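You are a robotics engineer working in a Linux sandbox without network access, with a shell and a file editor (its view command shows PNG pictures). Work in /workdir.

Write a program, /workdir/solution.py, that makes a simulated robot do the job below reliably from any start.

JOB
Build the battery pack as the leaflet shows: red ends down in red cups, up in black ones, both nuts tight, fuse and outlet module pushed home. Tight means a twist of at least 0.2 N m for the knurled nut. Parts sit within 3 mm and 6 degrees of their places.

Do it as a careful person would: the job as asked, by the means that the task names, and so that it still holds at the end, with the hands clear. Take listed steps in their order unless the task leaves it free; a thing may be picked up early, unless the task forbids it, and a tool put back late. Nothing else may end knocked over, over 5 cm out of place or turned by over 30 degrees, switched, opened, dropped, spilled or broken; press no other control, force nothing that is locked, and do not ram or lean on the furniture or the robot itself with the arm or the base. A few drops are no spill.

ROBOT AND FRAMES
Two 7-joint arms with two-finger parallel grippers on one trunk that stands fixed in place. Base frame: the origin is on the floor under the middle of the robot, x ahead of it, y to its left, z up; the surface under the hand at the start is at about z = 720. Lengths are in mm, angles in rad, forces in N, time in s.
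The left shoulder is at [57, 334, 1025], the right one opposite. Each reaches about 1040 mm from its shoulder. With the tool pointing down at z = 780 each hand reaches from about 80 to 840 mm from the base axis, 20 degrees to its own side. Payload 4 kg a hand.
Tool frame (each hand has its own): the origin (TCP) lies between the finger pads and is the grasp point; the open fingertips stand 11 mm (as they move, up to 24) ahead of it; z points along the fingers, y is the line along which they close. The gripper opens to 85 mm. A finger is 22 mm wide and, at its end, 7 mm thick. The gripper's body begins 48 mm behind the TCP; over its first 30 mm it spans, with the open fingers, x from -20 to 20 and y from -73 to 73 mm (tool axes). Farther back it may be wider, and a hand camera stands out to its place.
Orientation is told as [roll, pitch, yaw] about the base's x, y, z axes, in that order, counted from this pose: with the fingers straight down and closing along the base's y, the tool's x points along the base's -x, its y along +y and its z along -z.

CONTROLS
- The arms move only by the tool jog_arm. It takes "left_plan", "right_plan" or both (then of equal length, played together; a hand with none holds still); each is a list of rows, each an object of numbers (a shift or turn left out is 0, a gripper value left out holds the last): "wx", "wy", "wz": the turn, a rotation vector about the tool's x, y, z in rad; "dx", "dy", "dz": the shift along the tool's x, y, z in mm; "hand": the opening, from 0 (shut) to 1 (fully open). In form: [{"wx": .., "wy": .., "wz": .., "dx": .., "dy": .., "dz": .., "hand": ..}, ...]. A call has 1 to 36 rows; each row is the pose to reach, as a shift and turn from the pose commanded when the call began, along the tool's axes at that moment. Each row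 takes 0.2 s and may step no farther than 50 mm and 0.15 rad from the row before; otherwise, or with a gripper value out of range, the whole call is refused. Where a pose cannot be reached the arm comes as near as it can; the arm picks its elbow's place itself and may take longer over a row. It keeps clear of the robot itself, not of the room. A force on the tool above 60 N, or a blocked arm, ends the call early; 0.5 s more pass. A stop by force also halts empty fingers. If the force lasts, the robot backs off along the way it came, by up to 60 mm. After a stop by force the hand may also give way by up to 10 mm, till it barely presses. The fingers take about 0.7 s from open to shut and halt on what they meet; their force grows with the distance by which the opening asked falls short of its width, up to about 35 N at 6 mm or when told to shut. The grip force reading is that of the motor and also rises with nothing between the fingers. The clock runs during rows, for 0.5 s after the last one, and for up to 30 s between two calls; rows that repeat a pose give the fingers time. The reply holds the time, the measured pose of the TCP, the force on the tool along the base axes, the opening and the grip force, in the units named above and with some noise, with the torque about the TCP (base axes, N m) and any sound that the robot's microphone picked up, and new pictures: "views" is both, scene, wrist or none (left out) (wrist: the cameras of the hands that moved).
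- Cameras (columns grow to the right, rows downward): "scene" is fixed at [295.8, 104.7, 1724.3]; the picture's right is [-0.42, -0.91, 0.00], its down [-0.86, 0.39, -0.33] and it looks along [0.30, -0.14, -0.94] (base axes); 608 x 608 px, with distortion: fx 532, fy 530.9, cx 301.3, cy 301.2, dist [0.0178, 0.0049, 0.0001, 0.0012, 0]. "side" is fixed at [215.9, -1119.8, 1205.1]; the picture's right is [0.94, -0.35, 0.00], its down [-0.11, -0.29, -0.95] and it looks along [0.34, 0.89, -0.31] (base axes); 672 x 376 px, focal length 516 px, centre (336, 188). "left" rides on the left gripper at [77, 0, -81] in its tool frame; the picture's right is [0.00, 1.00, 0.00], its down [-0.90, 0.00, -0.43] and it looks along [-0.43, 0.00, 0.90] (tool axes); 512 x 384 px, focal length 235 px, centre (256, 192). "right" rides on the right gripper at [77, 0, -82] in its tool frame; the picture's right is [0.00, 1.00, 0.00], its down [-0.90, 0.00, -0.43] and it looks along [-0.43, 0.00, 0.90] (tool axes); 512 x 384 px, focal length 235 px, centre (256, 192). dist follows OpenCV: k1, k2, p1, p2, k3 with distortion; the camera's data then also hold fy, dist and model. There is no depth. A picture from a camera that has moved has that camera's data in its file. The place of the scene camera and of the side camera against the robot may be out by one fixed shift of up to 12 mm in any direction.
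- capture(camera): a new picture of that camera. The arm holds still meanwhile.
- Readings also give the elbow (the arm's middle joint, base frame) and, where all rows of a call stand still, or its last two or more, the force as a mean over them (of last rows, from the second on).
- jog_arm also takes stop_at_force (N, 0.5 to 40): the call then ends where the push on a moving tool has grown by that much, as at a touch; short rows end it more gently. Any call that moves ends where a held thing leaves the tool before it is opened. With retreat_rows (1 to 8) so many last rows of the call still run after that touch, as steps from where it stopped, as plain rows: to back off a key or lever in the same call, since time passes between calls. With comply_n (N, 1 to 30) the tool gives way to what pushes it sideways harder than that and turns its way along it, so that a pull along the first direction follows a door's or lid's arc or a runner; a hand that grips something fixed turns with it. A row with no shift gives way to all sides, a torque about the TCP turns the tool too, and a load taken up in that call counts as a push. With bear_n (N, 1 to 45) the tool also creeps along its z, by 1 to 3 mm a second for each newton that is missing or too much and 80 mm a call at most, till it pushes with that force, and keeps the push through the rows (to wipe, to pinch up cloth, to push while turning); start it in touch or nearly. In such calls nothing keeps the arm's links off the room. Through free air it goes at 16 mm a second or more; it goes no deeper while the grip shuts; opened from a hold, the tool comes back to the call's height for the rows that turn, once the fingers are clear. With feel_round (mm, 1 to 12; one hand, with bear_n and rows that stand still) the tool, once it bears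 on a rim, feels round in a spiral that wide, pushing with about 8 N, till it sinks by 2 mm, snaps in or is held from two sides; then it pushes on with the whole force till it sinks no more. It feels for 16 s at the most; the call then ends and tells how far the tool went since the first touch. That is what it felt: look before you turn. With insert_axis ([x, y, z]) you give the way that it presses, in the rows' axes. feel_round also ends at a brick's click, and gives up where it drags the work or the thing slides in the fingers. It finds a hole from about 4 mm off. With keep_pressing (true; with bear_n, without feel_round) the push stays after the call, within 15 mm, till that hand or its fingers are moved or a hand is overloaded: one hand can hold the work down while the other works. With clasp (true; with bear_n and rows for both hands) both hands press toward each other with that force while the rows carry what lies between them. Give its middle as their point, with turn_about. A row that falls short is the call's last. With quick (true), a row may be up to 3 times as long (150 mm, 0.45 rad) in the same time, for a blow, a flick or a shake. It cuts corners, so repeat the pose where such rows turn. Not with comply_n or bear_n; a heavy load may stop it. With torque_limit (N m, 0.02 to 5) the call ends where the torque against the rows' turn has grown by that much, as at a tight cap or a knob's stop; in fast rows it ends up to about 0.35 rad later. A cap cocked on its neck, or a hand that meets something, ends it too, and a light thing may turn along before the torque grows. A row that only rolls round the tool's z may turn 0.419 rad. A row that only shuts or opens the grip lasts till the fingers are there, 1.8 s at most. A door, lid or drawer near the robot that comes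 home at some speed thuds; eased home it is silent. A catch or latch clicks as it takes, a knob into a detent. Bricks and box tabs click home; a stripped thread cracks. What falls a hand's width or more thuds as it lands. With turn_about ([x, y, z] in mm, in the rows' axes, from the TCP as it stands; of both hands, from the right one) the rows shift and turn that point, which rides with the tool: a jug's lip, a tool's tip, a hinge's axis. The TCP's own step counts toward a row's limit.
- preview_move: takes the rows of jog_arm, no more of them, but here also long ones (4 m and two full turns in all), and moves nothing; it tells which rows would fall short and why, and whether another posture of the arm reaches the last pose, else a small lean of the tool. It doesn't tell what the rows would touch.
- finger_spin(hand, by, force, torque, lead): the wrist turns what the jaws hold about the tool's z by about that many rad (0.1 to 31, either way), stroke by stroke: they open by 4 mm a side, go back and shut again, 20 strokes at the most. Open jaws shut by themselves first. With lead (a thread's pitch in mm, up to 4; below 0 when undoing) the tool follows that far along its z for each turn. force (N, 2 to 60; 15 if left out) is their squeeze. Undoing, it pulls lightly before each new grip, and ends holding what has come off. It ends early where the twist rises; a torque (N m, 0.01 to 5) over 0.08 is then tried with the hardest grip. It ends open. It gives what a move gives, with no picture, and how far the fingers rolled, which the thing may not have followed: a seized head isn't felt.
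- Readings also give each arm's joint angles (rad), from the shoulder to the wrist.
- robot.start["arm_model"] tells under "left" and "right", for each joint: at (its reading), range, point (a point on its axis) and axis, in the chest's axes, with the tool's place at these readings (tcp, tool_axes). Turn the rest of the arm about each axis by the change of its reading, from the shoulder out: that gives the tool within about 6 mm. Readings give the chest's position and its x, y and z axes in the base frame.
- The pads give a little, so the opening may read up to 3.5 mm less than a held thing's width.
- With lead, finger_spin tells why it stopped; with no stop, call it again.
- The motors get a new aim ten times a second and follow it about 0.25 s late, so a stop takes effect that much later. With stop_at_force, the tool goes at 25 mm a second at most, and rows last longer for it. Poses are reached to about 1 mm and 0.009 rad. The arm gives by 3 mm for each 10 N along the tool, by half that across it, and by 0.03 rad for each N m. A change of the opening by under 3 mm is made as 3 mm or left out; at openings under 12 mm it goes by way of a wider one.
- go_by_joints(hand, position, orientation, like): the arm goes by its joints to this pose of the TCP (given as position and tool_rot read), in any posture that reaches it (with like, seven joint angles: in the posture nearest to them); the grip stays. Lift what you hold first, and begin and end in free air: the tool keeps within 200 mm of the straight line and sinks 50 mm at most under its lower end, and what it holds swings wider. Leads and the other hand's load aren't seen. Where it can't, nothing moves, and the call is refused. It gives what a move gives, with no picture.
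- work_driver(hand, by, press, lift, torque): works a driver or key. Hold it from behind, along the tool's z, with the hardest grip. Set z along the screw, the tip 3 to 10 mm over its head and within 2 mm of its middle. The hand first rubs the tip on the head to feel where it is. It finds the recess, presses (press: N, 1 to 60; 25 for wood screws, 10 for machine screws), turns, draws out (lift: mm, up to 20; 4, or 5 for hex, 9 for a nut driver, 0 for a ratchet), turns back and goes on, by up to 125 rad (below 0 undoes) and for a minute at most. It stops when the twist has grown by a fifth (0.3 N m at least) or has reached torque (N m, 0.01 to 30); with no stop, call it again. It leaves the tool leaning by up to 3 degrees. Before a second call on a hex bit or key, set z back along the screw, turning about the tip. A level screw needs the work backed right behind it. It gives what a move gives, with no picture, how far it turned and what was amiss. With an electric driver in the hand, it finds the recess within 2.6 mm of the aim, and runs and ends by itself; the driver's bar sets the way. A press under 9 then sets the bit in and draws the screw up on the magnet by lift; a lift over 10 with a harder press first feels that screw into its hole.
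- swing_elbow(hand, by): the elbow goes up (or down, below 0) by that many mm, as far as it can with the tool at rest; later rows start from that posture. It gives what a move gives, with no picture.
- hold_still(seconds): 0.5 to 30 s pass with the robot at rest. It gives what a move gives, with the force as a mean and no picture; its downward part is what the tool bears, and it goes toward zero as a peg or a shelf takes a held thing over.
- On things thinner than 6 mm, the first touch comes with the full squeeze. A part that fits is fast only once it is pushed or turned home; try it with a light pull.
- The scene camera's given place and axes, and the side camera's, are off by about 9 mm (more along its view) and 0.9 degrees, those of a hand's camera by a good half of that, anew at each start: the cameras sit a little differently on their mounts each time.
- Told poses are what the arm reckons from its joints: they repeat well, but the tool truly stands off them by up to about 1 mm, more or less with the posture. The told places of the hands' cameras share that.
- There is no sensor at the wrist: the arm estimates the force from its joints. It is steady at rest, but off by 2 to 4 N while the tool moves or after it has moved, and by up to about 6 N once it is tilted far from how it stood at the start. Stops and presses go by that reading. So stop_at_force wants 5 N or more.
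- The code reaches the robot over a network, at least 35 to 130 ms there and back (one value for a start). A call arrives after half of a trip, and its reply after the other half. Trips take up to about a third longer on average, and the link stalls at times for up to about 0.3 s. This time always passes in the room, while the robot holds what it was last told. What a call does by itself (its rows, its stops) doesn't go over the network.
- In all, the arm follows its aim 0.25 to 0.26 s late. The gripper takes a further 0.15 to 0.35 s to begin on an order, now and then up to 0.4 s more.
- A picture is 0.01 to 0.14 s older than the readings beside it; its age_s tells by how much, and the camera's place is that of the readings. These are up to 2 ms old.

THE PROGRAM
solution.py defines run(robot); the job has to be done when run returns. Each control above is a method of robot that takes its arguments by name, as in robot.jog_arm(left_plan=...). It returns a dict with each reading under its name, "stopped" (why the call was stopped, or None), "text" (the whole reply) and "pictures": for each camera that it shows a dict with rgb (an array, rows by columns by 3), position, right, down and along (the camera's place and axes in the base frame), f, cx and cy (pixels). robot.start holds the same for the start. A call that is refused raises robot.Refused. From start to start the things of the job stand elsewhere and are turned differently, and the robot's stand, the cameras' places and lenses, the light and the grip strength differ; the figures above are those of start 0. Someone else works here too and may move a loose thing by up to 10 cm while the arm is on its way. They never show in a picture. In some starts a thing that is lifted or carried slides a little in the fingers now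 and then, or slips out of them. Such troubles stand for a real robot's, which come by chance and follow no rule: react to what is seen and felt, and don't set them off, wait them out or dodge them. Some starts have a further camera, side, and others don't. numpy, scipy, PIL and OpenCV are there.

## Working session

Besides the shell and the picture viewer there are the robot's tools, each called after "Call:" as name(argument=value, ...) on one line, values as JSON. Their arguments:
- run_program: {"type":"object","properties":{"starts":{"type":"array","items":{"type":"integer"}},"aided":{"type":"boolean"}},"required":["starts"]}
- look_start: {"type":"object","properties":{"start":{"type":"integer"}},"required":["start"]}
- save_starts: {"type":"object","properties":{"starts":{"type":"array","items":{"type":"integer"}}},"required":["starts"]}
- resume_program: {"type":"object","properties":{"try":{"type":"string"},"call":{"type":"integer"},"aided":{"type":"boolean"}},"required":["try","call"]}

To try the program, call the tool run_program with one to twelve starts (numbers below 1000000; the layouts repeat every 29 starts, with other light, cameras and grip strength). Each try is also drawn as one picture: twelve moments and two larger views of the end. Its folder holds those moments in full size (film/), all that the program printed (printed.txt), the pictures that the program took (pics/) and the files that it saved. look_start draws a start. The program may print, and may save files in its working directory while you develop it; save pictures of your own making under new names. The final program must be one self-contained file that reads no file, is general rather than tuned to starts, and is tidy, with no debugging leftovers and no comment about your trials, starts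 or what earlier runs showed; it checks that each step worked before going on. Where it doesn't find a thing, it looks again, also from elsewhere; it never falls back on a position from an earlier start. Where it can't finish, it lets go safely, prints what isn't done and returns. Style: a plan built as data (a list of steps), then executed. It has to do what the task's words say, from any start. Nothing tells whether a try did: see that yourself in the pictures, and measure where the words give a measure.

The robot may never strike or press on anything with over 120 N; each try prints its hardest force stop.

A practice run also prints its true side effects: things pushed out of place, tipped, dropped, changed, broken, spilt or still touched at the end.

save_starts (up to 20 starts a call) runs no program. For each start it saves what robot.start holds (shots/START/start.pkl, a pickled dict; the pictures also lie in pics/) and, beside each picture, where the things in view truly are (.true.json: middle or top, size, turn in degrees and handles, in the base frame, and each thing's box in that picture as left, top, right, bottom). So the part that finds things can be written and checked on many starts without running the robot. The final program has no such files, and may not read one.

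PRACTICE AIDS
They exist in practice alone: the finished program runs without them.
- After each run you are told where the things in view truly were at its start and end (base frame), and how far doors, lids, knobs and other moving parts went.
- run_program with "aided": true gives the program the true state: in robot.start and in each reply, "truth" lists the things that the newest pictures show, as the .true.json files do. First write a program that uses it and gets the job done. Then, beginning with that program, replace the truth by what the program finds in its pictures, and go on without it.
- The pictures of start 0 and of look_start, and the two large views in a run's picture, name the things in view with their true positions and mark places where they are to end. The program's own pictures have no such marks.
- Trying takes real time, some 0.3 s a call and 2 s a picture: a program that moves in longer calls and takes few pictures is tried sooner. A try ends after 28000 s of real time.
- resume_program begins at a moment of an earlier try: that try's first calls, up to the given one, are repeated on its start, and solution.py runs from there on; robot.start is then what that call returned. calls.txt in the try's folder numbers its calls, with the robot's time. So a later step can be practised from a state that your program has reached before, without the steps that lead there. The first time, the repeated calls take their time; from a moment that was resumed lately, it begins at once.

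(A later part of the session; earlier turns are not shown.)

```bash
cd /workdir; cat src/30_vision.py src/35_search.py
```

```text
# ---------------------------------------------------------------------------
# Vision. Shapes are laid over the pictures of the hand cameras and moved
# until their edges and colours agree with them.
# ---------------------------------------------------------------------------

MAT_COLOUR = np.array([0.43, 0.58, 0.69], np.float32)


def sample(image, pixels, method=cv2.INTER_LINEAR):
    """Image values at an array of (column, row) pairs; 0 outside the image."""
    flat = np.asarray(pixels, np.float32).reshape(-1, 2)
    padded = np.full((-(-max(len(flat), 1) // 1024) * 1024, 2), -9, np.float32)
    padded[:len(flat)] = flat
    values = cv2.remap(image, padded.reshape(-1, 1024, 2), None, method)
    return values.reshape((-1,) + image.shape[2:])[:len(flat)].reshape(pixels.shape[:-1] + image.shape[2:])


def balanced(rgb):
    """A picture scaled so that the mat has its standard colour."""
    image = rgb.astype(np.float32) / 255
    hue, saturation, value = cv2.split(cv2.cvtColor(image[::3, ::3], cv2.COLOR_RGB2HSV))
    mat = (hue > 188) & (hue < 222) & (saturation > 0.2) & (value > 0.25)
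    if mat.sum() < 200:
        return image
    red, green, blue = np.median(image[::3, ::3][mat], axis=0)
    return image * (MAT_COLOUR / np.array([red, green, blue if blue < 0.98 else max(blue, 1.19 * green)], np.float32))


def colour_maps(image):
    """For each of COLOURS, how well each pixel agrees with it."""
    hue, saturation, value = cv2.split(cv2.cvtColor(cv2.GaussianBlur(image, (0, 0), 0.5), cv2.COLOR_RGB2HSV))

    def tint(middle, width, soft, pale, rich):
        off = np.abs((hue - middle + 180) % 360 - 180)
        return ramp(off, width + soft, width) * ramp(saturation, pale, rich) * ramp(value, 0.06, 0.12)

    plain = ramp(saturation, 0.30, 0.20)
    ripple = cv2.GaussianBlur(np.abs(value - cv2.GaussianBlur(value, (0, 0), 1.5)), (0, 0), 2)
    maps = {
        None: np.full_like(hue, 0.6),
        "mat": tint(205, 9, 7, 0.17, 0.27),
        "wood": tint(32, 10, 8, 0.2, 0.3) * ramp(saturation, 0.66, 0.58),
        "blue": tint(231, 12, 6, 0.15, 0.25),
        "red": tint(358, 11, 6, 0.15, 0.3),
        "green": tint(128, 30, 20, 0.15, 0.3),
        "yellow": tint(50, 8, 6, 0.3, 0.42),
        "orange": tint(21, 7, 5, 0.48, 0.6),
        "white": plain * ramp(value, 0.3, 0.45),
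        "grey": plain * ramp(value, 0.1, 0.2),
        "knurl": np.maximum(plain * ramp(value, 0.1, 0.2), ramp(ripple, 0.025, 0.05)),
        "black": ramp(saturation * value, 0.12, 0.07) * ramp(value, 0.62, 0.48),
    }
    return np.vstack([maps[colour] for colour in COLOURS]).astype(np.float32)


class Thing:
    """Something with a pose that pictures can correct: a part, a camera on its mount, the error of a view."""

    def __init__(self, shape=None, place=None):
        self.shape, self.pose = shape, np.eye(4) if place is None else place

    @property
    def middle(self):
        return apply(self.pose, self.shape.middle)

    @property
    def solids(self):
        return moved(self.pose, self.shape.solids)


class View:
    """One picture of a hand camera, with the pose of the tool and the opening at that moment."""

    def __init__(self, picture, mount, tool, opening):
        self.mount, self.tool, self.opening, self.error = mount, tool, opening, Thing()
        self.focal, self.centre = picture["f"], np.array([picture["cx"], picture["cy"]]) - 0.5
        image = balanced(picture["rgb"])
        self.size = np.array(image.shape[1::-1])
        self.colours = colour_maps(image)
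        smooth = cv2.GaussianBlur(image, (0, 0), 0.6)
        across, down = (cv2.Scharr(smooth, cv2.CV_32F, *order, scale=1 / 32) for order in ((1, 0), (0, 1)))
        self.tensor = np.dstack([np.einsum("ijk,ijk->ij", a, b)
                                 for a, b in ((across, across), (across, down), (down, down))])
        self.faint = max(0.025, 3 * float(np.sqrt(np.median(self.tensor[::4, ::4, 0]))))
        self.cover_hand()

    @property
    def frame(self):
        return self.tool @ self.error.pose @ self.mount.pose

    def pixels(self, local):
        return local[..., :2] / np.maximum(local[..., 2:], 5) * self.focal + self.centre

    def project(self, points):
        return self.pixels(apply(inv(self.frame), points))

    def cover_hand(self):
        """Marks the pixels that the hand's own fingers and the picture's border leave free."""
        self.free = 1 - self.stencil(moved(self.tool @ self.error.pose, gripper(self.opening)[:11]), 2)
        self.free[:4] = self.free[-4:] = self.free[:, :4] = self.free[:, -4:] = 0

    def stencil(self, solids, grow):
        """The pixels that some solids cover, grown by so many."""
        covered = np.zeros(self.size[::-1], np.uint8)
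        for solid in solids:
            local = apply(inv(self.frame), solid_hull(solid, 40))
            if (local[:, 2] > 10).any():
                pixels = self.pixels(local[local[:, 2] > 10]).round().astype(np.int32)
                cv2.fillConvexPoly(covered, cv2.convexHull(pixels), 1)
        return cv2.dilate(covered, np.ones((2 * grow + 1,) * 2, np.uint8))

    def unclaimed(self, solids):
        """The free pixels that none of the solids covers."""
        return self.free & (1 - self.stencil(solids, 1))

    def shows(self, pixels):
        return sample(self.free, pixels, cv2.INTER_NEAREST) > 0

    def colour(self, pixels, colours):
        """How well the pixels agree with the colours; these are indices that broadcast against them."""
        lookup = np.clip(pixels, 0, self.size - 1)
        lookup[..., 1] += colours * self.size[1]
        return sample(self.colours, lookup)

    def contrast(self, pixels, normals, method=cv2.INTER_LINEAR):
        """The strength of the edges that cross the given normals at the pixels."""
        xx, xy, yy = np.moveaxis(sample(self.tensor, pixels, method), -1, 0)
        a, b = normals[:, :1], normals[:, 1:]
        return np.maximum(a * a * xx + 2 * a * b * xy + b * b * yy, 0) / np.sqrt(np.maximum(xx + yy, 1e-6))


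class Trace:
    """What one view should show of one thing: its visible edge samples and surface samples."""

    def __init__(self, view, thing, others=None, carried_along=False, most=450):
        self.view, self.thing, self.carried_along = view, thing, carried_along
        shape, place = thing.shape, self.place()
        eye = apply(inv(place), view.frame[:3, 3])

        def visible(points):
            world = apply(place, points)
            seen = view.shows(view.project(world)) if shape.name != "pads" else np.ones(len(points), bool)
            seen[seen] = ~shape.body.hides(points[seen], eye, -0.12)
            if others is not None:
                seen[seen] = ~others.hides(world[seen], view.frame[:3, 3], -0.12)
            return np.flatnonzero(seen)

        rows, colours, edges = shape.outline(eye)
        keep = visible(rows[:, :3])
        keep = keep[np.linspace(0, len(keep) - 1, min(len(keep), most)).astype(int)]
        self.rows, self.row_colour, self.edge = rows[keep], colours[keep], edges[keep]
        facing = (unit(eye - shape.skin[:, :3]) * shape.skin[:, 3:]).sum(1)
        front = np.flatnonzero(facing > 0.2)
        keep = front[visible(shape.skin[front, :3])]
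        self.share = facing[keep].sum() / max(facing[front].sum(), 1e-6)
        keep = keep[np.linspace(0, len(keep) - 1, min(len(keep), most // 3)).astype(int)]
        self.skin, self.skin_colour, self.facing = shape.skin[keep, :3], shape.skin_colour[keep], facing[keep]
        self.scale = view.focal / norm(eye - shape.middle)
        self.weight = self.share * min(self.scale, 1.5) ** 2

    def place(self):
        """The thing's pose in the base frame. One that the hand carries along has its pose in the tool frame."""
        return self.view.tool @ self.view.error.pose @ self.thing.pose if self.carried_along else self.thing.pose

    def laid(self):
        """The edge samples in the camera's frame, their pixels, and their normals there, which point inward."""
        rows = carried(inv(self.view.frame) @ self.place(), self.rows)
        pixels = self.view.pixels(rows[:, :3])
        along, inward = (self.view.pixels(rows[:, :3] + 0.1 * rows[:, i:i + 3]) - pixels for i in (3, 6))
        normals = unit(along[:, ::-1] * [1, -1])
        return rows[:, :3], pixels, normals * np.where((normals * inward).sum(1) < 0, -1, 1)[:, None]

    def support(self, pixels, normals, contrast):
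        """How much the picture speaks for the edges at the pixels (samples by trials)."""
        inside = self.view.colour(pixels + 1.4 * normals[:, None], self.row_colour[:, None])
        return contrast / (contrast + 2 * self.view.faint) * (0.25 + 0.75 * inside)

    def rate(self, motions):
        """A score for each of some motions of the thing, given as 4 x 4 matrices in the base frame."""
        into = inv(self.view.frame) @ motions @ self.place()

        def pixels(points):
            return self.view.pixels(np.einsum("mij,nj->nmi", into[:, :3, :3], points, optimize=True) + into[:, :3, 3])

        normals, edge = self.laid()[2], pixels(self.rows[:, :3])
        edges = self.support(edge, normals, self.view.contrast(edge, normals)).sum(0) / max(len(self.rows), 1)
        colours = self.facing @ self.view.colour(pixels(self.skin), self.skin_colour[:, None])
        return edges + 0.5 * colours / max(self.facing.sum(), 1e-6)

    def match(self, reach):
        """For each sample: its point, the gradient of its distance from the picture's edge, that distance, a weight."""
        local, pixels, normals = self.laid()
        steps = np.arange(-reach - 1, reach + 1.1, 0.5)
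        across = pixels[:, None] + steps[:, None] * normals[:, None]
        contrast = self.view.contrast(across, normals, cv2.INTER_CUBIC)
        inner = contrast[:, 2:-2]
        peaks = (inner >= contrast[:, 1:-3]) & (inner > contrast[:, 3:-1])
        support = peaks * self.support(across[:, 2:-2], normals, inner)
        best = (support * np.exp(-0.7 * (steps[2:-2] / reach) ** 2)).argmax(1)
        each = np.arange(len(best))
        before, top, after = (contrast[each, best + i] for i in (0, 2, 4))
        found = steps[best + 2] + np.clip(0.5 * (before - after) / np.minimum(before - 2 * top + after, -1e-6), -1, 1)
        depth = local[:, 2:]
        gradient = np.c_[normals, -(normals * local[:, :2] / depth).sum(1)] * self.view.focal / depth
        points, directions = np.hsplit(carried(self.view.frame, np.c_[local, gradient]), 2)
        return points, directions, -found, support[each, best] ** 2

    def agreement(self):
        """The shares of the edges and of the colours that the picture bears out."""
        _, _, distance, weight = self.match(1.5)
        edges = (ramp(weight, 0.01, 0.12) * np.exp(-0.5 * (distance / 0.9) ** 2)).sum() / max(len(weight), 1)
        colours = self.view.colour(self.view.project(apply(self.place(), self.skin)), self.skin_colour)
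        return np.array([edges, self.facing @ colours / max(self.facing.sum(), 1e-6)])


class Freedom:
    """Lets a fit move a thing: `spread` is how far it may be off, in mm and degrees, in the axes of `frame`."""

    def __init__(self, thing, frame, spread):
        self.thing, self.frame, self.start = thing, frame, thing.pose
        self.spread = np.array(spread, float) * np.repeat([1, np.pi / 180], 3) + 1e-9

    def state(self):
        return untwist(inv(self.frame) @ self.thing.pose @ inv(self.start) @ self.frame) / self.spread

    def step(self, by):
        self.thing.pose = self.frame @ twist((self.state() + by) * self.spread) @ inv(self.frame) @ self.start

    def lever(self, trace):
        """The frame (in the base frame) in which it moves the trace's samples against the picture, and the sense."""
        view = trace.view
        if self.thing is trace.thing:
            return (view.tool @ view.error.pose @ self.frame if trace.carried_along else self.frame), 1
        if self.thing is view.mount or (self.thing is view.error and not trace.carried_along):
            return view.tool @ self.frame, -1
        return None


def adjust(traces, freedoms, reaches):
    """Moves what is free until the traces' edges lie on those of the pictures, seeking ever nearer by."""
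    size = 6 * len(freedoms)
    for reach in reaches:
        terms = []
        for trace in traces:
            points, directions, distance, weight = trace.match(reach)
            columns, slopes = [], []
            for i, freedom in enumerate(freedoms):
                lever = freedom.lever(trace)
                if lever is not None:
                    point, direction = np.hsplit(carried(inv(lever[0]), np.c_[points, directions]), 2)
                    slopes.append(lever[1] * np.c_[direction, np.cross(point, direction)] * freedom.spread)
                    columns += range(6 * i, 6 * i + 6)
            if columns:
                terms.append((columns, np.hstack(slopes), distance, weight))
        state, step = np.concatenate([freedom.state() for freedom in freedoms]), np.zeros(size)
        for tolerance in (reach / 2, reach / 3, reach / 4):
            matrix, vector = np.eye(size), state.copy()
            for columns, slope, distance, weight in terms:
                trust = 2 * weight / (1 + ((distance + slope @ step[columns]) / tolerance) ** 2)
                matrix[np.ix_(columns, columns)] += slope.T @ (slope * trust[:, None])
                vector[columns] += slope.T @ (trust * distance)
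            step = -np.linalg.solve(matrix, vector)
        for freedom, by in zip(freedoms, step.reshape(-1, 6)):
            freedom.step(by)


def motions(frame, *spans):
    """Motions for every combination of shifts (mm) and turns (degrees) in the axes of a frame."""
    rows = grid(*spans)
    local = np.tile(np.eye(4), (len(rows), 1, 1))
    local[:, :3, :3], local[:, :3, 3] = Rotation.from_rotvec(rows[:, 3:], degrees=True).as_matrix(), rows[:, :3]
    return frame @ local @ inv(frame)


def either_way(far, step):
    return np.arange(-int(far / step), int(far / step) + 1) * float(step)


def agreement(traces):
    """Edge and colour agreement over some traces, the nearer and fuller ones counting more."""
    weights = np.array([trace.weight for trace in traces])
    return weights @ np.array([trace.agreement() for trace in traces]).reshape(-1, 2) / max(weights.sum(), 1e-6)


def traces_of(thing, views, others=None, count=5):
    """The thing's traces in the views that show it best."""
    middle = thing.middle
    views = sorted((v for v in views if (middle - v.frame[:3, 3]) @ v.frame[:3, 2] > 20),
                   key=lambda v: norm(middle - v.frame[:3, 3]) * (1 if v.shows(v.project(middle[None]))[0] else 3))
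    traces = []
    for view in views:
        trace = Trace(view, thing, others)
        if len(trace.rows) >= 12 and trace.share > 0.1:
            traces.append(trace)
        if len(traces) == count:
            break
    return traces


def climb(thing, traces, trials):
    """Applies that one of some motions which the traces rate highest."""
    thing.pose = trials[sum(trace.weight * trace.rate(trials) for trace in traces).argmax()] @ thing.pose


def merit(scores):
    """One figure for edge and colour agreement."""
    return float(scores[0] * (0.4 + 0.6 * scores[1]))


class Volume:
    """A block of space in voxels: how well each agrees with each colour, over all views that show it.

    Pixels that the `known` solids account for are left out.
    """

    def __init__(self, views, low, high, step, known=()):
        spans = [np.arange(a, b + 1e-6, step) for a, b in zip(low, high)]
        self.low, self.step, self.size = np.array(low, float), step, np.array([len(span) for span in spans])
        self.points = grid(*spans).astype(np.float32)
        masks = [view.unclaimed(known) for view in views]
        filled = np.arange(len(self.points))
        if known:
            ground = self.mean(views, masks, self.points, [COLOURS.index("mat"), COLOURS.index("wood")])
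            filled = np.flatnonzero(ground.sum(0) < 0.85)
        self.values = np.zeros((len(COLOURS), len(self.points) + 1), np.float32)
        self.values[1:, filled] = self.mean(views, masks, self.points[filled], range(1, len(COLOURS)))

    @staticmethod
    def mean(views, masks, points, colours):
        total, weights = np.zeros((len(colours), len(points)), np.float32), np.full(len(points), 0.3, np.float32)
        for view, mask in zip(views, masks):
            into = inv(view.frame).astype(np.float32)
            local = points @ into[:3, :3].T + into[:3, 3]
            pixels = local[:, :2] * (view.focal / np.maximum(local[:, 2:], 5)) + view.centre.astype(np.float32)
            seen = np.flatnonzero(sample(mask, pixels, cv2.INTER_NEAREST))
            weight = np.minimum(300 ** 2 / np.einsum("ij,ij->i", local[seen], local[seen]), 1.5)
            weights[seen] += weight
            for row, colour in zip(total, colours):
                row[seen] += weight * sample(view.colours[colour * view.size[1]:][:view.size[1]], pixels[seen])
        return total / weights

    def lookup(self, seeds, offsets, colours):
        """Mean agreement with the colours at some offsets from each of the seed voxels."""
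        steps = (offsets / self.step).round().astype(int)
        cells = np.array(np.unravel_index(seeds, self.size))[:, :, None] + steps.T[:, None]
        cells[2] = np.clip(cells[2], 0, self.size[2] - 1)
        inside = ((cells >= 0) & (cells < self.size[:, None, None])).all(0)
        flat = np.where(inside, (cells[0] * self.size[1] + cells[1]) * self.size[2] + cells[2], -1)
        return self.values[colours, flat].mean(1)

    def guesses(self, shape, places, floor=None):
        """Likely poses of a shape, in groups for up to so many places. `floor` gives the height under points."""
        main = np.bincount(shape.skin_colour).argmax()
        stride = 2 if shape.radius > 60 else 1
        coloured = np.flatnonzero(ndimage.maximum_filter(self.values[main, :-1].reshape(self.size), 3) > 0.3)
        coloured = coloured[(np.array(np.unravel_index(coloured, self.size))[:2] % stride == 0).all(0)]
        found = []
        for rest in shape.rests:
            lying = shape.resting(rest, 0, 0, 0, 0)
            skin = carried(lying, shape.skin)
            core = np.random.default_rng(0).permutation(np.flatnonzero(skin[:, 5] > -0.5))[:int(30 + shape.radius)]
            anchor, colours = skin[core, :3].mean(0), shape.skin_colour[core]
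            inner = skin[core, :3] - 1.5 * skin[core, 3:] - anchor
            outer = halo(apply(lying, shape.hull), 1.5 + 1.5 * self.step, anchor[2]) - anchor
            cells, points = coloured, self.points[coloured]
            if floor:
                points[:, 2] = floor(points) + anchor[2]
                level = np.abs(self.points[cells, 2] - points[:, 2]) <= self.step / 2
                cells, points = cells[level], points[level]
            for yaw in shape.yaws(rest, np.clip(np.degrees(stride * self.step / shape.radius), 1.5, 15)):
                spin = turn(Z, yaw)
                best = np.argsort(-self.lookup(cells, apply(spin, inner[:14]), colours[:14]))[:50 * places]
                scores = (self.lookup(cells[best], apply(spin, inner), colours)
                          - 0.7 * self.lookup(cells[best], apply(spin, outer), main))
                start = spin @ pose(-anchor) @ lying
                found += [(score, point, start) for score, point in zip(scores, points[best]) if score > 0.1]
        return distinct(shape, found, places)


def halo(points, margin, height):
    """Points round the outline that some points have from above, `margin` outside it."""
    rays = circle(1, 0, 2 * np.pi / 24)[:, :3]
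    outline = np.vstack([points[(points @ ray).argmax()] + margin * ray for ray in rays])
    outline = np.vstack([outline, outline[:1]])
    run = np.r_[0, np.cumsum(norm(np.diff(outline[:, :2], axis=0), axis=1))]
    at = spaced(0, run[-1], run[-1] / 32)
    return np.c_[np.interp(at, run, outline[:, 0]), np.interp(at, run, outline[:, 1]), 0 * at + height]


def mismatch(shape, A, B):
    """The angle between two orientations of a shape, leaving out the turns that its symmetry hides."""
    if shape.fold == ROUND:
        return angle(A[:3, 2], B[:3, 2])
    relative = A[:3, :3].T @ B[:3, :3]
    trace = max(np.trace(relative), relative[2, 2] - relative[0, 0] - relative[1, 1] if shape.fold == 2 else -1)
    return float(np.degrees(np.arccos(np.clip((trace - 1) / 2, -1, 1))))


def distinct(shape, found, places, ways=6):
    """Sorts scored guesses into places, and keeps the best few orientations of each."""
    groups, apart = [], max(14.0, 0.6 * np.sort(shape.high - shape.low)[1])
    for score, point, start in sorted(found, key=lambda guess: -guess[0])[:4000]:
        group = next((g for g in groups if abs(g[1][0] - point[0]) < apart and abs(g[1][1] - point[1]) < apart), None)
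        if group is None and len(groups) < places:
            groups.append((score, point, [pose(point) @ start]))
        elif group and len(group[2]) < ways and score > 0.6 * group[0]:
            if all(mismatch(shape, start, other) > 35 for other in group[2]):
                group[2].append(pose(point) @ start)
    return [poses for _, _, poses in groups]
```

```bash
cd /workdir; cat dev/lib.py dev/t6.py dev/t7.py dev/kin2.py dev/e4.py dev/base.py
```

```text
import sys,pickle,glob,json,time
sys.path.insert(0,'/workdir/dev')
from sheet import sheet
exec(compile(''.join(open(f).read() for f in sorted(glob.glob('/workdir/src/*.py'))),'/workdir/dev/all.py','exec'))
open('/workdir/dev/all.py','w').write(''.join(open(f).read() for f in sorted(glob.glob('/workdir/src/*.py'))))
np.set_printoptions(precision=2,suppress=True,linewidth=220)
R0=np.diag([-1.,1,-1])
def toolpose(rd,h): return pose(rd[h+'_position'],Rotation.from_euler('xyz',rd[h+'_tool_rot']).as_matrix()@R0)
def campose(p): return pose(p['position'],Rotation.from_matrix(np.c_[p['right'],p['down'],p['along']]).as_matrix())
def load(run,tags=None):
    L=[p for p in pickle.load(open(f'/workdir/runs/{run}/log.pkl','rb')) if p['cam'] in('left','right') and (tags is None or p['tag'] in tags)]
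    M={}; V=[]
    for p in L:
        h=p['cam']; t=toolpose(p['read'],h)
        if h not in M: M[h]=Thing(None,inv(t)@campose(p)); M[h].told=M[h].pose
        v=View(p,M[h],campose(p)@inv(M[h].told),p['read'][h+'_opening']); v.rgb=p['rgb']; v.hand=h; v.tag=p['tag']; V.append(v)
    return V,M
def truth(s):
    out=[]
    for c in('scene','side','left','right'):
        for t in json.load(open(f'/workdir/shots/{s}/pics/000_{c}.true.json'))['things']:
            if not any(t['centre']==o['centre'] for o in out): out.append(t)
    return out
def draw(view,traces,scale=2,crop=False,mask=False,pad=20):
    im=cv2.resize(view.rgb,None,fx=scale,fy=scale,interpolation=cv2.INTER_CUBIC); U=[]
    if mask: m=cv2.resize(view.free,None,fx=scale,fy=scale,interpolation=cv2.INTER_NEAREST); im[cv2.Canny(m*255,50,100)>0]=(0,255,255)
    for t in traces:
        if t.view is not view: continue
        u=(t.laid()[1]+.5)*scale-.5; U.append(u)
        for q in u:
            x,y=int(round(q[0])),int(round(q[1]))
            if x>0 and y>0: im[y:y+1+(scale>2),x:x+1+(scale>2)]=(255,0,255)
    if crop and U and len(np.vstack(U)):
        u=np.vstack(U); lo=np.maximum(u.min(0)-pad,0).astype(int); hi=(u.max(0)+pad).astype(int); im=im[lo[1]:hi[1],lo[0]:hi[0]]
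    return im
from lib import *
def sight_fingers(mount,views):
    T=[Trace(v,Thing(pad_outlines(v.opening)),carried_along=True) for v in views]; t=T[0]
    for spans in((either_way(12,1.5),either_way(12,1),either_way(24,1.5)),(either_way(2,.5),)*3):
        mo=motions(np.eye(4),*spans,[0],[0],[0]); mount.pose=inv(mo[sum(t.rate(t.view.tool@mo@inv(t.view.tool)) for t in T[:2]).argmax()])@mount.pose
    adjust(T,[Freedom(mount,mount.pose,[5,5,5,.05,.05,.05])],[2,1.5])
    for v in views: v.cover_hand()
    return T
def calibrate(V,M,W,PT,reaches):
    F=[Freedom(m,m.pose,[3,3,3,.6,.6,.6]) for m in M.values()]+[Freedom(v.error,np.eye(4),[.6,.6,.4,.04,.04,.04]) for v in V]+[Freedom(t,pose(t.middle),[5,5,.02,0,0,1]) for t in W]
    T=[x for t in W for x in traces_of(t,V,Solids([s for u in W if u is not t for s in u.solids]),99)]
    adjust(T+PT,F,reaches); return T
def floor(mat,p): q=apply(inv(mat.pose),p); return 732 if abs(q[0])<170 and abs(q[1])<400 else 720
def refine(thing,V,others,mat):
    sh=thing.shape; T=traces_of(thing,V,others,4)
    if not T: return np.zeros(2)
    climb(thing,T,motions(pose(thing.middle),either_way(4,2),either_way(4,2),either_way(6,3),[0],[0],[0] if sh.fold==ROUND and abs(thing.pose[2,2])>.9 else either_way(np.degrees(4/sh.radius),np.degrees(2/sh.radius)-1e-6)))
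    adjust(T,[Freedom(thing,pose(thing.middle),[4,4,4,5,5,10])],[3,2,2]); T=traces_of(thing,V,others,4)
    adjust(T,[Freedom(thing,pose(thing.middle),[4,4,4,3,3,10])],[1.5]); return agreement(T)
if __name__=='__main__':
  R=pickle.load(open('mounts.pkl','rb')); ims=[]
  for s in eval(sys.argv[1]):
    run='006_start%d'%s; V,M=load(run); t0=time.time()
    PT=[t for m in M.values() for t in sight_fingers(m,[v for v in V if v.mount is m])]; t1=time.time()
    vol=Volume(V,(400,-700,732),(950,700,732),6); best=[]
    for G in vol.guesses(MAT,1,2)[0]:
        mat=Thing(MAT,G.copy()); mat.pose[2,3]=720; T=traces_of(mat,V,None,6)
        for sp in((either_way(12,3),either_way(12,3),[0],[0],[0],either_way(1.5,.5)),): climb(mat,T,motions(pose(mat.middle),*sp))
        adjust(T,[Freedom(mat,pose(mat.middle),[5,5,0,0,0,1])],[5,4]); best.append((merit(agreement(T)),mat))
    mat=max(best,key=lambda b:b[0])[1]; t2=time.time()
    calibrate(V,M,[mat],PT,[5,4,3,2]); t3=time.time()
    print(s,'mat',mat.pose[:3,3],[round(b[0],2) for b in best],*[untwist(inv(R[run][h])@M[h].pose)*[1,1,1,57.3,57.3,57.3] for h in M])
    c=mat.pose[:3,3]; vol=Volume(V,(470,c[1]-470,723),(920,c[1]+470,790),3.5,Solids(mat.solids[1:])); t4=time.time(); W=[mat]
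    for sh,n in((BASE,1),(HOLDER,1),(BOARD,1),(CELL,8),(RED_LINK,1),(BLUE_LINK,1),(BLACK_LINK,1),(FUSE,1),(OUTLET,1),(SLEEVE,2),(NUT,2)):
        ta=time.time(); others=Solids([x for u in W for x in u.solids]); out=[]; GS=vol.guesses(sh,n+3,5); tb=time.time()
        for group in GS:
            c=[Thing(sh,G) for G in group]; sc=[refine(t,V,others,mat) for t in c]; i=np.argmax([merit(x) for x in sc]); out.append((merit(sc[i]),sc[i],c[i],sorted(merit(x) for x in sc)[::-1]))
        out.sort(key=lambda o:-o[0]); W+=[o[2] for o in out[:n]]
        k=np.flatnonzero(vol.values[1:,:-1].max(0)>0); vol.values[:,k[Solids([x for o in out[:n] for x in o[2].solids]).distance(vol.points[k],5)<3]]=0
        print(' ',sh.name,'%.1f %.1f'%(tb-ta,time.time()-tb),' | '.join('%.2f%s%s z%.0f°%s'%(o[0],o[1],o[2].middle.round(0).astype(int),angle(o[2].pose[:3,2],Z),np.array(o[3][1:2])) for o in (out[:n+1] if n<3 else out[n-2:n+1])))
    print('  t %.1f %.1f %.1f %.1f %.1f'%(t1-t0,t2-t1,t3-t2,t4-t3,time.time()-t4))
    for i in(3,8): ims.append(draw(V[i],[Trace(V[i],t,Solids([x for u in W if u is not t for x in u.solids]),most=2000) for t in W],2))
  sheet(ims[:4],2,'/workdir/v/s.png')
from lib import *
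R=pickle.load(open('mounts.pkl','rb')); ims=[]
for s in (0,2,8,9,13,21):
    run='006_start%d'%s; V,M=load(run)
    for h in M: M[h].pose=R[run][h]
    for v in V: v.cover_hand()
    t0=time.time(); vol=Volume(V,(840,-600,720.5),(1150,600,720.5),2.5); G=vol.guesses(LEAFLET_FOOT,2); print(s,time.time()-t0,[[(g[:3,3].round(),round(np.degrees(np.arctan2(g[1,0],g[0,0])),1)) for g in gg] for gg in G])
    g=G[0][0]; g=g if g[0,0]>0 else g@turn(Z,180); g=g@shift(-4)
    sol=[box(1,0,2,420,0,297,'white')]; t=Thing(Shape('l',sol,step=20),g@turn(Y,20)); T=traces_of(t,V,None,12)
    climb(t,T,motions(g,either_way(4,1),either_way(12,3),[0],[0],either_way(15,1.5),either_way(1,.5)))
    adjust(T,[Freedom(t,g,[3,10,0,0,5,1])],[5,4,3,2]); print('   ',t.pose[:3,3],angle(t.pose[:3,2],Z),agreement(T))
    ims+=[draw(V[i],[Trace(V[i],t)],1) for i in(3,9)]
sheet(ims,4,'/workdir/v/s.png')
def mz(a):
    c,s,o,l=np.cos(a),np.sin(a),np.zeros_like(a),np.ones_like(a)
    return np.stack([c,-s,o,s,c,o,o,o,l],-1).reshape(np.shape(a)+(3,3))
def my(a):
    c,s,o,l=np.cos(a),np.sin(a),np.zeros_like(a),np.ones_like(a)
    return np.stack([c,o,s,o,l,o,-s,o,c],-1).reshape(np.shape(a)+(3,3))
def skew(a): return np.array([[0,-a[2],a[1]],[a[2],0,-a[0]],[-a[1],a[0],0]])
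class Kin:
    def __init__(s,start,h):
        m=start['arm_model'][h]; C=np.array(start['chest axes']).T; o=np.array(start['chest position'])
        s.at=np.array(m['at']); s.lim=np.array(m['range']); s.pt=np.array(m['point'])@C.T+o
        s.ax=np.array(m['axis'])@C.T; s.ax/=np.linalg.norm(s.ax,axis=1)[:,None]
        s.tcp=C@m['tcp']+o; s.R=Rot.from_matrix(C@np.array(m['tool_axes']).T).as_matrix()
        s.K=[skew(a) for a in s.ax]; s.K2=[k@k for k in s.K]
        t,s.Rz,P,A=s.fk(np.zeros(7))
        s.sg=np.sign(A.sum(1)); s.S=np.r_[P[0,:2],P[1,2]]; s.L=np.diff([P[1,2],P[3,2],P[5,2],t[2]])
    def fk(s,q):
        R=np.eye(3); t=np.zeros(3); P=np.zeros((7,3)); A=np.zeros((7,3))
        for i,d in enumerate(q-s.at):
            P[i]=R@s.pt[i]+t; A[i]=R@s.ax[i]
            R=R@(np.eye(3)+np.sin(d)*s.K[i]+(1-np.cos(d))*s.K2[i]); t=P[i]-R@s.pt[i]
        return R@s.tcp+t,R@s.R,P,A
    def stretch(s,p,R): return np.linalg.norm(p-s.L[2]*R[:,2]-s.S)
    def ik(s,p,R,near=None):
        w=p-s.L[2]*R[:,2]-s.S; d=np.linalg.norm(w); a,b=s.L[:2]
        if d>a+b-3: return None
        sw=np.radians(np.arange(-70,71,10.)); u=w/d; up=np.array([0,0,1.])-u[2]*u; up/=np.linalg.norm(up); sd=np.cross(u,up)
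        k=(a*a-b*b+d*d)/(2*d); E=k*u+np.sqrt(a*a-k*k)*(np.cos(sw)[:,None]*up+np.sin(sw)[:,None]*sd)
        a1=np.arctan2(E[:,1],E[:,0]); a2=np.arccos(E[:,2]/a); M=mz(a1)@my(a2)
        f=np.einsum('nji,nj->ni',M,w-E); a3=np.arctan2(f[:,1],f[:,0]); a4=np.arccos(np.clip(f[:,2]/b,-1,1))
        N=(M@mz(a3)@my(a4)).transpose(0,2,1)@R@s.Rz.T
        a5=np.arctan2(N[:,1,2],N[:,0,2]); a6=np.arccos(np.clip(N[:,2,2],-1,1)); a7=np.arctan2(N[:,2,1],-N[:,2,0])
        q=np.stack([a1,a2,a3,a4,a5,a6,a7],1); q=np.vstack([q,q*[1,1,1,1,1,-1,1]+[0,0,0,0,np.pi,0,np.pi]]); sw=np.r_[sw,sw]
        q=(q*s.sg+np.pi)%(2*np.pi)-np.pi
        mg=np.minimum(q-s.lim[:,0],s.lim[:,1]-q); mg[:,3]=1; mg=mg.min(1)
        c=sw**2+8*np.maximum(0.4-mg,0)+1e3*(mg<0.06)+.3*q[:,4]**2
        if near is not None: c=c+0.3*np.abs(q-near).max(1)
        i=c.argmin()
        return q[i] if c[i]<1e3 else None
def gj(b,K,h,p,R):
    q=K[h].ik(np.array(p,float),R,np.array(b.last[h+'_joint angles']))
    if q is None: print('NO IK',h,np.round(p),K[h].stretch(np.array(p,float),R)); return None
    t0=b.last['clock']; q0=np.array(b.last[h+'_joint angles'])
    try: r=b.call('go_by_joints',hand=h,position=[float(x) for x in p],orientation=Rot.from_matrix(R@R0.T).as_euler('xyz').tolist(),like=q.tolist())
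    except b.r.Refused as e: print('REFUSED',e); return None
    t,Q=b.pose(h)
    print(h,'gj',np.round(p),'err',np.round(t-p,1),np.round(np.degrees(Rot.from_matrix(Q@R.T).as_rotvec()),2),'q',q.round(2),'dq',np.round(r[h+'_joint angles']-q,2),'move %.1f dt %.1f'%(np.abs(q-q0).max(),r['clock']-t0))
    return r
def tool(head,tilt,flip=False):
    # tool leaning by tilt, pointing toward heading head; camera behind (or ahead with flip)
    return Rz(head)@Ry(-tilt)@R0@(Rz(180) if flip else np.eye(3))
def lookpose(target,dist,R):
    c=np.array(target)-dist*(R@np.array([-0.43,0,0.9])); return c-R@np.array([77,0,-81.])
def run(robot):
    np.set_printoptions(suppress=True,linewidth=200)
    b=B(robot); t00=time.time(); K={h:Kin(robot.start,h) for h in('left','right')}
    def timed(f,*a,**k):
        t=time.time(); c=b.last['clock']; r=f(*a,**k); print('  real %.1f sim %.1f'%(time.time()-t,b.last['clock']-c),f.__name__); return r
    def look(h,target,dist,head,tilt,flip):
        R=tool(head,tilt,flip); r=timed(gj,b,K,h,lookpose(target,dist,R),R)
        if r: timed(b.call,'hold_still',seconds=0.5); timed(b.shot,h,'survey')
    timed(gj,b,K,'left',[420,420,1000],R0)
    for h,s,mid in(('right',-1,-50),('left',1,-50)):
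        for x,y,d,head,tilt,flip in((620,330,330,0,0,0),(660,90,330,-25,5,0),(690,190,330,-90,12,0),(740,110,330,-25,25,1),(760,340,330,0,25,1),(570,250,310,0,20,1)):
            look(h,[x,mid+s*y,732],d,head*s,tilt,flip)
        if h=='right': timed(gj,b,K,'right',[420,-480,1000],tool(0,10,1))
    timed(b.shot,'scene','scene')
    b.save(); print(time.time()-t00)
import numpy as np, pickle, time
from scipy.spatial.transform import Rotation as Rot
R0=np.diag([-1.,1.,-1.])
def Rz(a): return Rot.from_euler('z',a,degrees=True).as_matrix()
def Ry(a): return Rot.from_euler('y',a,degrees=True).as_matrix()
def Rx(a): return Rot.from_euler('x',a,degrees=True).as_matrix()
LOG=open('log.txt','w')
def print(*a):
    LOG.write(' '.join(map(str,a))+'\n'); LOG.flush()
class B:
    def __init__(s,robot):
        s.r=robot; s.last=robot.start; s.log=[]
    def pose(s,h):
        return np.array(s.last[h+'_position'],float), Rot.from_euler('xyz',s.last[h+'_tool_rot']).as_matrix()@R0
    def call(s,name,**k):
        t=time.time()
        r=getattr(s.r,name)(**k)
        if 'left_position' in r: s.last=r
        if r.get('stopped'): print('STOP',name,r['stopped'])
        return r
    def rows(s,h,p,R,step=40,rstep=0.14,hand=None,n=None):
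        p0,Ra=s.pose(h); d=Ra.T@(np.array(p,float)-p0); w=Rot.from_matrix(Ra.T@R).as_rotvec()
        n=n or max(1,int(np.ceil(max(np.linalg.norm(d)/step,np.linalg.norm(w)/rstep))))
        out=[]
        for i in range(1,n+1):
            f=i/n; row=dict(zip(('dx','dy','dz','wx','wy','wz'),map(float,np.r_[d*f,w*f])))
            if hand is not None: row['hand']=hand/85
            out.append(row)
        return out
    def go(s,h,p,R=None,step=40,hand=None,**k):
        if R is None: R=s.pose(h)[1]
        r=s.call('jog_arm',**{h+'_plan':s.rows(h,p,R,step,hand=hand)},**k)
        q,Q=s.pose(h)
        print(h,'go',np.round(p,1),'err',np.round(q-p,1),np.round(np.degrees(Rot.from_matrix(Q@R.T).as_rotvec()),2),'F',r[h+'_force'],'open',r[h+'_opening'],'t',r['clock'])
        return r
    def grip(s,h,mm):
        r=s.call('jog_arm',**{h+'_plan':[{'hand':mm/85}]})
        print(h,'grip',mm,r[h+'_opening'],r[h+'_finger_force'])
        return r
    def shot(s,cam,tag=''):
        r=s.call('capture',camera=cam); p=dict(r['pictures'][cam]); p['tag']=tag; p['cam']=cam
        p['read']={k:v for k,v in s.last.items() if k not in('pictures','arm_model')}
        s.log.append(p); return p
    def save(s,name='log.pkl'):
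        pickle.dump(s.log,open(name,'wb'))
```

```bash
cd /workdir; cat dev/cal.py dev/sheet.py dev/t5.py; cat runs/006_start0/log.txt | head -50; ls runs/006_start0; cat runs/006_start0/calls.txt | head -20
```

```text
from lib import *
C=pickle.load(open('sift.pkl','rb'))
SH={'lithium cell':CELL,'spacer sleeve':SLEEVE,'red link':RED_LINK,'blue link':BLUE_LINK,'black link':BLACK_LINK,'knurled nut':NUT}
def level(t,sp): return Freedom(t,pose(t.middle),sp)
def world(s):
    T=truth(s); yh=[t for t in T if t['name']=='cell holder'][0]['centre'][1]
    W=[Thing(MAT,shift(660,yh-130,720)),Thing(BASE,shift(720,yh-130,732)),Thing(HOLDER,shift(550,yh,740)),Thing(BOARD,shift(670,yh-390,740))]; P=[]
    for t in T:
        if t['name'] in SH and t['tilt']==0:
            sh=SH[t['name']]; z=732 if t['foot_top_z'][0]>726 else 720
            P.append(Thing(sh,shift(*t['centre'][:2],z)@turn(Z,t['yaw']+90)))
    return W,P
def traces(V,t,all): 
    o=Solids([s for u in all if u is not t for s in u.solids]); return [x for x in (Trace(v,t,o) for v in V) if len(x.rows)>15]
def calib(run,tags=None):
    s=int(run.split('start')[1]); V,M=load(run,tags); W,P=world(s)
    for h in M: M[h].pose=M[h].told@C[run.replace('003','006')][h]
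    for v in V: v.cover_hand()
    F=[Freedom(m,m.pose,[2,2,2,.3,.3,.3]) for m in M.values()]+[Freedom(v.error,np.eye(4),[.4,.4,.4,.05,.05,.05]) for v in V]+[level(t,[1,1,.02,0,0,.2]) for t in W]
    T=[x for t in W for x in traces(V,t,W+P)]; adjust(T,F,[3,3,2,2,1.5,1.5])
    for t in P:
        x=traces(V,t,W+P); adjust(x,[level(t,[1,1,0,0,0,1])],[2,1.5,1.5]); T+=x
    return V,M,W,P,T
def edge_report(T,shape,group=None):
    D={}
    for t in T:
        if t.thing.shape.name!=shape.name or not len(t.rows): continue
        p,d,r,w=t.match(2); d=d@t.place()[:3,:3]
        for e in np.unique(t.edge):
            k=t.edge==e; rows=t.rows[k]
            if e>=len(shape.edges): key=('flank',COLOURS[t.row_colour[k][0]])
            else: key=(group(e) if group else e,)
            inw=rows[:,6:].copy(); vert=abs(rows[0,5])>.9
            if vert and e<len(shape.edges): a=np.sign(inw*X); b=np.sign(inw*Y)
            else: inw[:,2]=0; a=unit(inw); b=0*a+Z
            D.setdefault(key,[]).append(np.c_[(d[k]*a).sum(1),(d[k]*b).sum(1),r[k],w[k],rows[:,:3],0*r[k]+vert])
    for key,A in D.items():
        A=np.vstack(A); x=np.zeros(2)
        for sc in(1,.7,.5,.5):
            w=A[:,3]/(1+((A[:,2]+A[:,:2]@x)/sc)**2); x=-np.linalg.solve(A[:,:2].T@(A[:,:2]*w[:,None])+.3*np.eye(2),A[:,:2].T@(w*A[:,2]))
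        if len(A)>40 and not(A[0,7] and key[0]!='flank'): print(shape.name,key,'at',A[:,4:7].mean(0).round(0),'inward %.2f up %.2f'%tuple(x),'n',len(A),'w %.2f'%w.mean())
if __name__=='__main__':
    TT=[]; R={}
    for run in ['004_start1','004_start10','004_start21','004_start6']+['006_start%d'%s for s in(0,1,2,3,4,8,9,13,14,16,17,21)]:
        t0=time.time(); V,M,W,P,T=calib(run); TT+=T; R[run]={h:M[h].pose for h in M}
        print(run,*[untwist(inv(m.told)@m.pose)*[1,1,1,57.3,57.3,57.3] for m in M.values()],np.std([untwist(v.error.pose) for v in V],0)[:3],W[1].pose[:2,3],'%.1f'%(time.time()-t0))
        for v in V: del v.rgb
    pickle.dump(R,open('mounts.pkl','wb'))
    edge_report(TT,MAT,lambda e:e if e<12 or 28<=e<34 else('ringlow','ringtop')[e%2] if e<28 else 'bore')
    edge_report(TT,BASE,lambda e:e if e<12 else ('cuplow','cuptop')[e%2]+CUPS[(e-12)//2][2] if e<28 else ('rodlow','rodtop')[e%2] if e<32 else 'bore'+CUPS[e-32][2])
    edge_report(TT,HOLDER,lambda e:e if e<12 else ('bosslow','bosstop')[e%2] if e<16 else 'cellbore' if e<24 else 'rodbore')
    for sh in(BOARD,CELL,SLEEVE,NUT,RED_LINK,BLUE_LINK): edge_report(TT,sh)
import sys,pickle,numpy as np,cv2
def sheet(ims,cols,path,scale=1,labels=None):
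    h=max(i.shape[0] for i in ims); w=max(i.shape[1] for i in ims)
    rows=-(-len(ims)//cols); W=np.zeros((int(rows*h*scale)+1,int(cols*w*scale)+1,3),np.uint8)
    for k,im in enumerate(ims):
        im=cv2.resize(im,None,fx=scale,fy=scale,interpolation=cv2.INTER_CUBIC) if scale!=1 else im.copy()
        if labels: cv2.putText(im,str(labels[k]),(3,16),0,0.55,(255,255,0),2)
        y=int(k//cols*h*scale);x=int(k%cols*w*scale); W[y:y+im.shape[0],x:x+im.shape[1]]=im[:W.shape[0]-y,:W.shape[1]-x]
    cv2.imwrite(path,W[...,::-1])
if __name__=='__main__':
    L=pickle.load(open(sys.argv[1],'rb')); idx=eval(sys.argv[2]); cols=int(sys.argv[3]); sc=float(sys.argv[4])
    crop=eval(sys.argv[5]) if len(sys.argv)>5 else None
    ims=[L[i]['rgb'] for i in idx]
    if crop: ims=[i[crop[1]:crop[3],crop[0]:crop[2]] for i in ims]
    sheet(ims,cols,'/workdir/v/s.png',sc,[f"{i} {L[i].get('tag','')}" for i in idx])
from lib import *
R=pickle.load(open('mounts.pkl','rb'))
def crops(run,cal,P,n,r=34):
    V,M=load(run)
    for h,m in M.items(): m.pose=R[cal][h]
    out=[]
    for v in sorted(V,key=lambda v:norm(v.frame[:3,3]-P)):
        v.cover_hand(); u=v.project(np.array([P],float))
        if v.shows(u)[0] and len(out)<n:
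            w=unit(P-v.frame[:3,3]); a=unit(np.cross(w,v.frame[:3,1]))*-1; b=np.cross(w,a); g=grid(np.linspace(-r,r,300),np.linspace(-r,r,300))
            out.append(sample(v.rgb,v.project(P+g[:,1:]*a+g[:,:1]*b),cv2.INTER_CUBIC).reshape(300,300,3))
    return out+[out[0]*0]*(n-len(out))
if __name__=='__main__':
    ims=crops('005_start1','006_start1',np.array([850,-375,728]),3)+crops('005_start1','006_start1',np.array([890,-315,733]),3)
    ims+=crops('006_start3','006_start3',np.array([528,-478,740]),3)+crops('006_start3','006_start3',np.array([540,-283,748]),3)
    ims+=crops('003_start0','006_start0',np.array([812,-255,740]),2)+crops('003_start0','006_start0',np.array([560,-400,748]),2)+crops('005_start21','006_start21',np.array([850,-330,733]),2)
    ims+=crops('005_start1','006_start1',np.array([531,-314,740]),2)+crops('006_start21','006_start21',np.array([850,-330,733]),2)+crops('006_start2','006_start2',np.array([550,-220,742]),2)
    sheet(ims,6,'/workdir/v/s.png')
left gj [ 420  420 1000] err [-0.1  0.   0. ] [-0.11  0.11 -0.23] q [-1.22  0.65 -1.6   1.79  0.66  1.41  2.64] dq [ 0.05  0.03  0.05 -0.03  0.03 -0.01  0.01] move 0.6 dt 2.2
  real 8.2 sim 2.2 gj
right gj [ 555. -380.  948.] err [ 0.1 -0.5  0.3] [-0.23  0.06  0.  ] q [-0.74  0.82 -1.24  1.47  0.78  1.4   2.61] dq [ 0.03  0.01  0.05 -0.03 -0.   -0.01  0.02] move 0.4 dt 1.7
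  real 5.0 sim 1.7 gj
  real 2.3 sim 1.0 call
  real 1.6 sim 0.0 shot
right gj [ 584. -175.  942.] err [ 0.3  0.3 -0.2] [-0.06 -0.14  0.2 ] q [-0.31  0.86 -1.2   1.4   0.83  1.33  2.69] dq [ 0.02  0.03 -0.   -0.02  0.03  0.   -0.  ] move 0.4 dt 1.9
  real 5.8 sim 1.9 gj
  real 4.9 sim 1.0 call
  real 1.9 sim 0.0 shot
right gj [ 690. -348.  930.] err [-0.4  0.3  0.2] [-0.03 -0.11  0.1 ] q [-0.13  0.89  0.    0.87 -0.21  1.42 -1.41] dq [-0.   -0.    0.    0.01  0.   -0.01  0.  ] move 4.1 dt 12.5
  real 36.2 sim 12.5 gj
  real 4.1 sim 1.0 call
  real 2.4 sim 0.0 shot
right gj [ 711. -174.  955.] err [-0.3  0.4 -0.1] [ 0.13  0.21 -0.17] q [ 0.04  0.66 -0.27  1.33  0.1   0.74  0.16] dq [ 0.    0.01  0.   -0.01 -0.    0.   -0.  ] move 1.6 dt 5.3
  real 13.6 sim 5.3 gj
  real 4.7 sim 1.0 call
  real 1.8 sim 0.0 shot
right gj [ 728. -390.  955.] err [-0.  -0.2 -0.4] [ 0.   -0.1   0.21] q [-0.11  0.64  0.    1.34 -0.07  0.73  0.15] dq [-0.01 -0.   -0.01  0.    0.   -0.    0.01] move 0.3 dt 1.6
  real 5.1 sim 1.6 gj
  real 3.0 sim 1.0 call
  real 1.4 sim 0.0 shot
right gj [ 555. -300.  937.] err [-0.2  0.1  0.4] [-0.   -0.4  -0.21] q [ 0.08  0.34  0.    1.89  0.05  0.56 -0.11] dq [ 0.01 -0.    0.01  0.01 -0.01 -0.01  0.  ] move 0.5 dt 2.2
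  real 6.6 sim 2.2 gj
  real 4.2 sim 1.0 call
  real 1.4 sim 0.0 shot
right gj [ 420 -480 1000] err [-0.1 -0.4  0.2] [-0.23 -0.2   0.05] q [-0.46  0.14  0.    1.88 -0.09  0.97  0.5 ] dq [ 0.06 -0.    0.08  0.01 -0.01 -0.    0.02] move 0.6 dt 2.6
  real 9.4 sim 2.6 gj
left gj [555. 280. 948.] err [ 0.  -0.2 -0.3] [ 0.    0.11 -0.11] q [-0.39  0.65 -0.84  1.47  0.5   1.24  2.63] dq [ 0.01  0.02  0.01 -0.02  0.01 -0.    0.  ] move 0.8 dt 2.7
  real 9.7 sim 2.7 gj
  real 4.8 sim 1.1 call
  real 1.6 sim 0.0 shot
left gj [584.  75. 942.] err [0.7 0.5 0.4] [ 0.01  0.01 -0.1 ] q [ 0.    0.82 -0.95  1.25  0.69  1.3   2.66] dq [ 0.02  0.02  0.02 -0.03  0.   -0.    0.01] move 0.4 dt 2.5
  real 8.1 sim 2.5 gj
  real 2.7 sim 1.0 call
  real 2.1 sim 0.0 shot
left gj [690. 248. 930.] err [-0.4  0.   0.3] [-0.2  -0.11 -0.04] q [ 0.03  0.87  0.    0.9  -0.21  1.37 -1.55] dq [ 0.01 -0.    0.04  0.01 -0.03  0.    0.02] move 4.2 dt 13.7
  real 42.2 sim 13.7 gj
  real 4.2 sim 1.0 call
  real 2.3 sim 0.0 shot
left gj [711.  74. 955.] err [ 0.1 -0.3  0.1] [ 0.1  -0.15  0.17] q [ 0.23  0.72 -0.25  1.22  0.2   0.79 -0.06] dq [-0.    0.01 -0.   -0.01  0.01 -0.   -0.01] move 1.5 dt 5.1
  real 17.1 sim 5.1 gj
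  real 5.0 sim 1.0 call
  real 1.6 sim 0.0 shot
left gj [728. 290. 955.] err [-0.5  0.1  0. ] [ 0.1  -0.1   0.07] q [ 0.07  0.64  0.    1.35  0.05  0.72 -0.1 ] dq [-0. -0. -0.  0.  0. -0. -0.] move 0.3 dt 1.6
  real 5.9 sim 1.6 gj
  real 2.8 sim 1.0 call
  real 1.5 sim 0.0 shot
left gj [555. 200. 937.] err [ 0.2 -0.4  0.1] [ 0.11 -0.4   0.13] q [ 0.32  0.38  0.    1.82  0.19  0.61 -0.46] dq [ 0.01 -0.    0.01  0.01  0.   -0.01 -0.  ] move 0.5 dt 2.0
  real 7.1 sim 2.0 gj
calls.txt
film
film.png
log.pkl
log.txt
pics
printed.txt
solution.py
1 2.2 s go_by_joints
2 3.9 s go_by_joints
3 4.9 s hold_still
4 5.0 s capture
5 6.8 s go_by_joints
6 7.8 s hold_still
7 7.8 s capture
8 20.3 s go_by_joints
9 21.3 s hold_still
10 21.4 s capture
11 26.6 s go_by_joints
12 27.6 s hold_still
13 27.7 s capture
14 29.2 s go_by_joints
15 30.2 s hold_still
16 30.3 s capture
17 32.4 s go_by_joints
18 33.4 s hold_still
19 33.5 s capture
20 36.0 s go_by_joints
```

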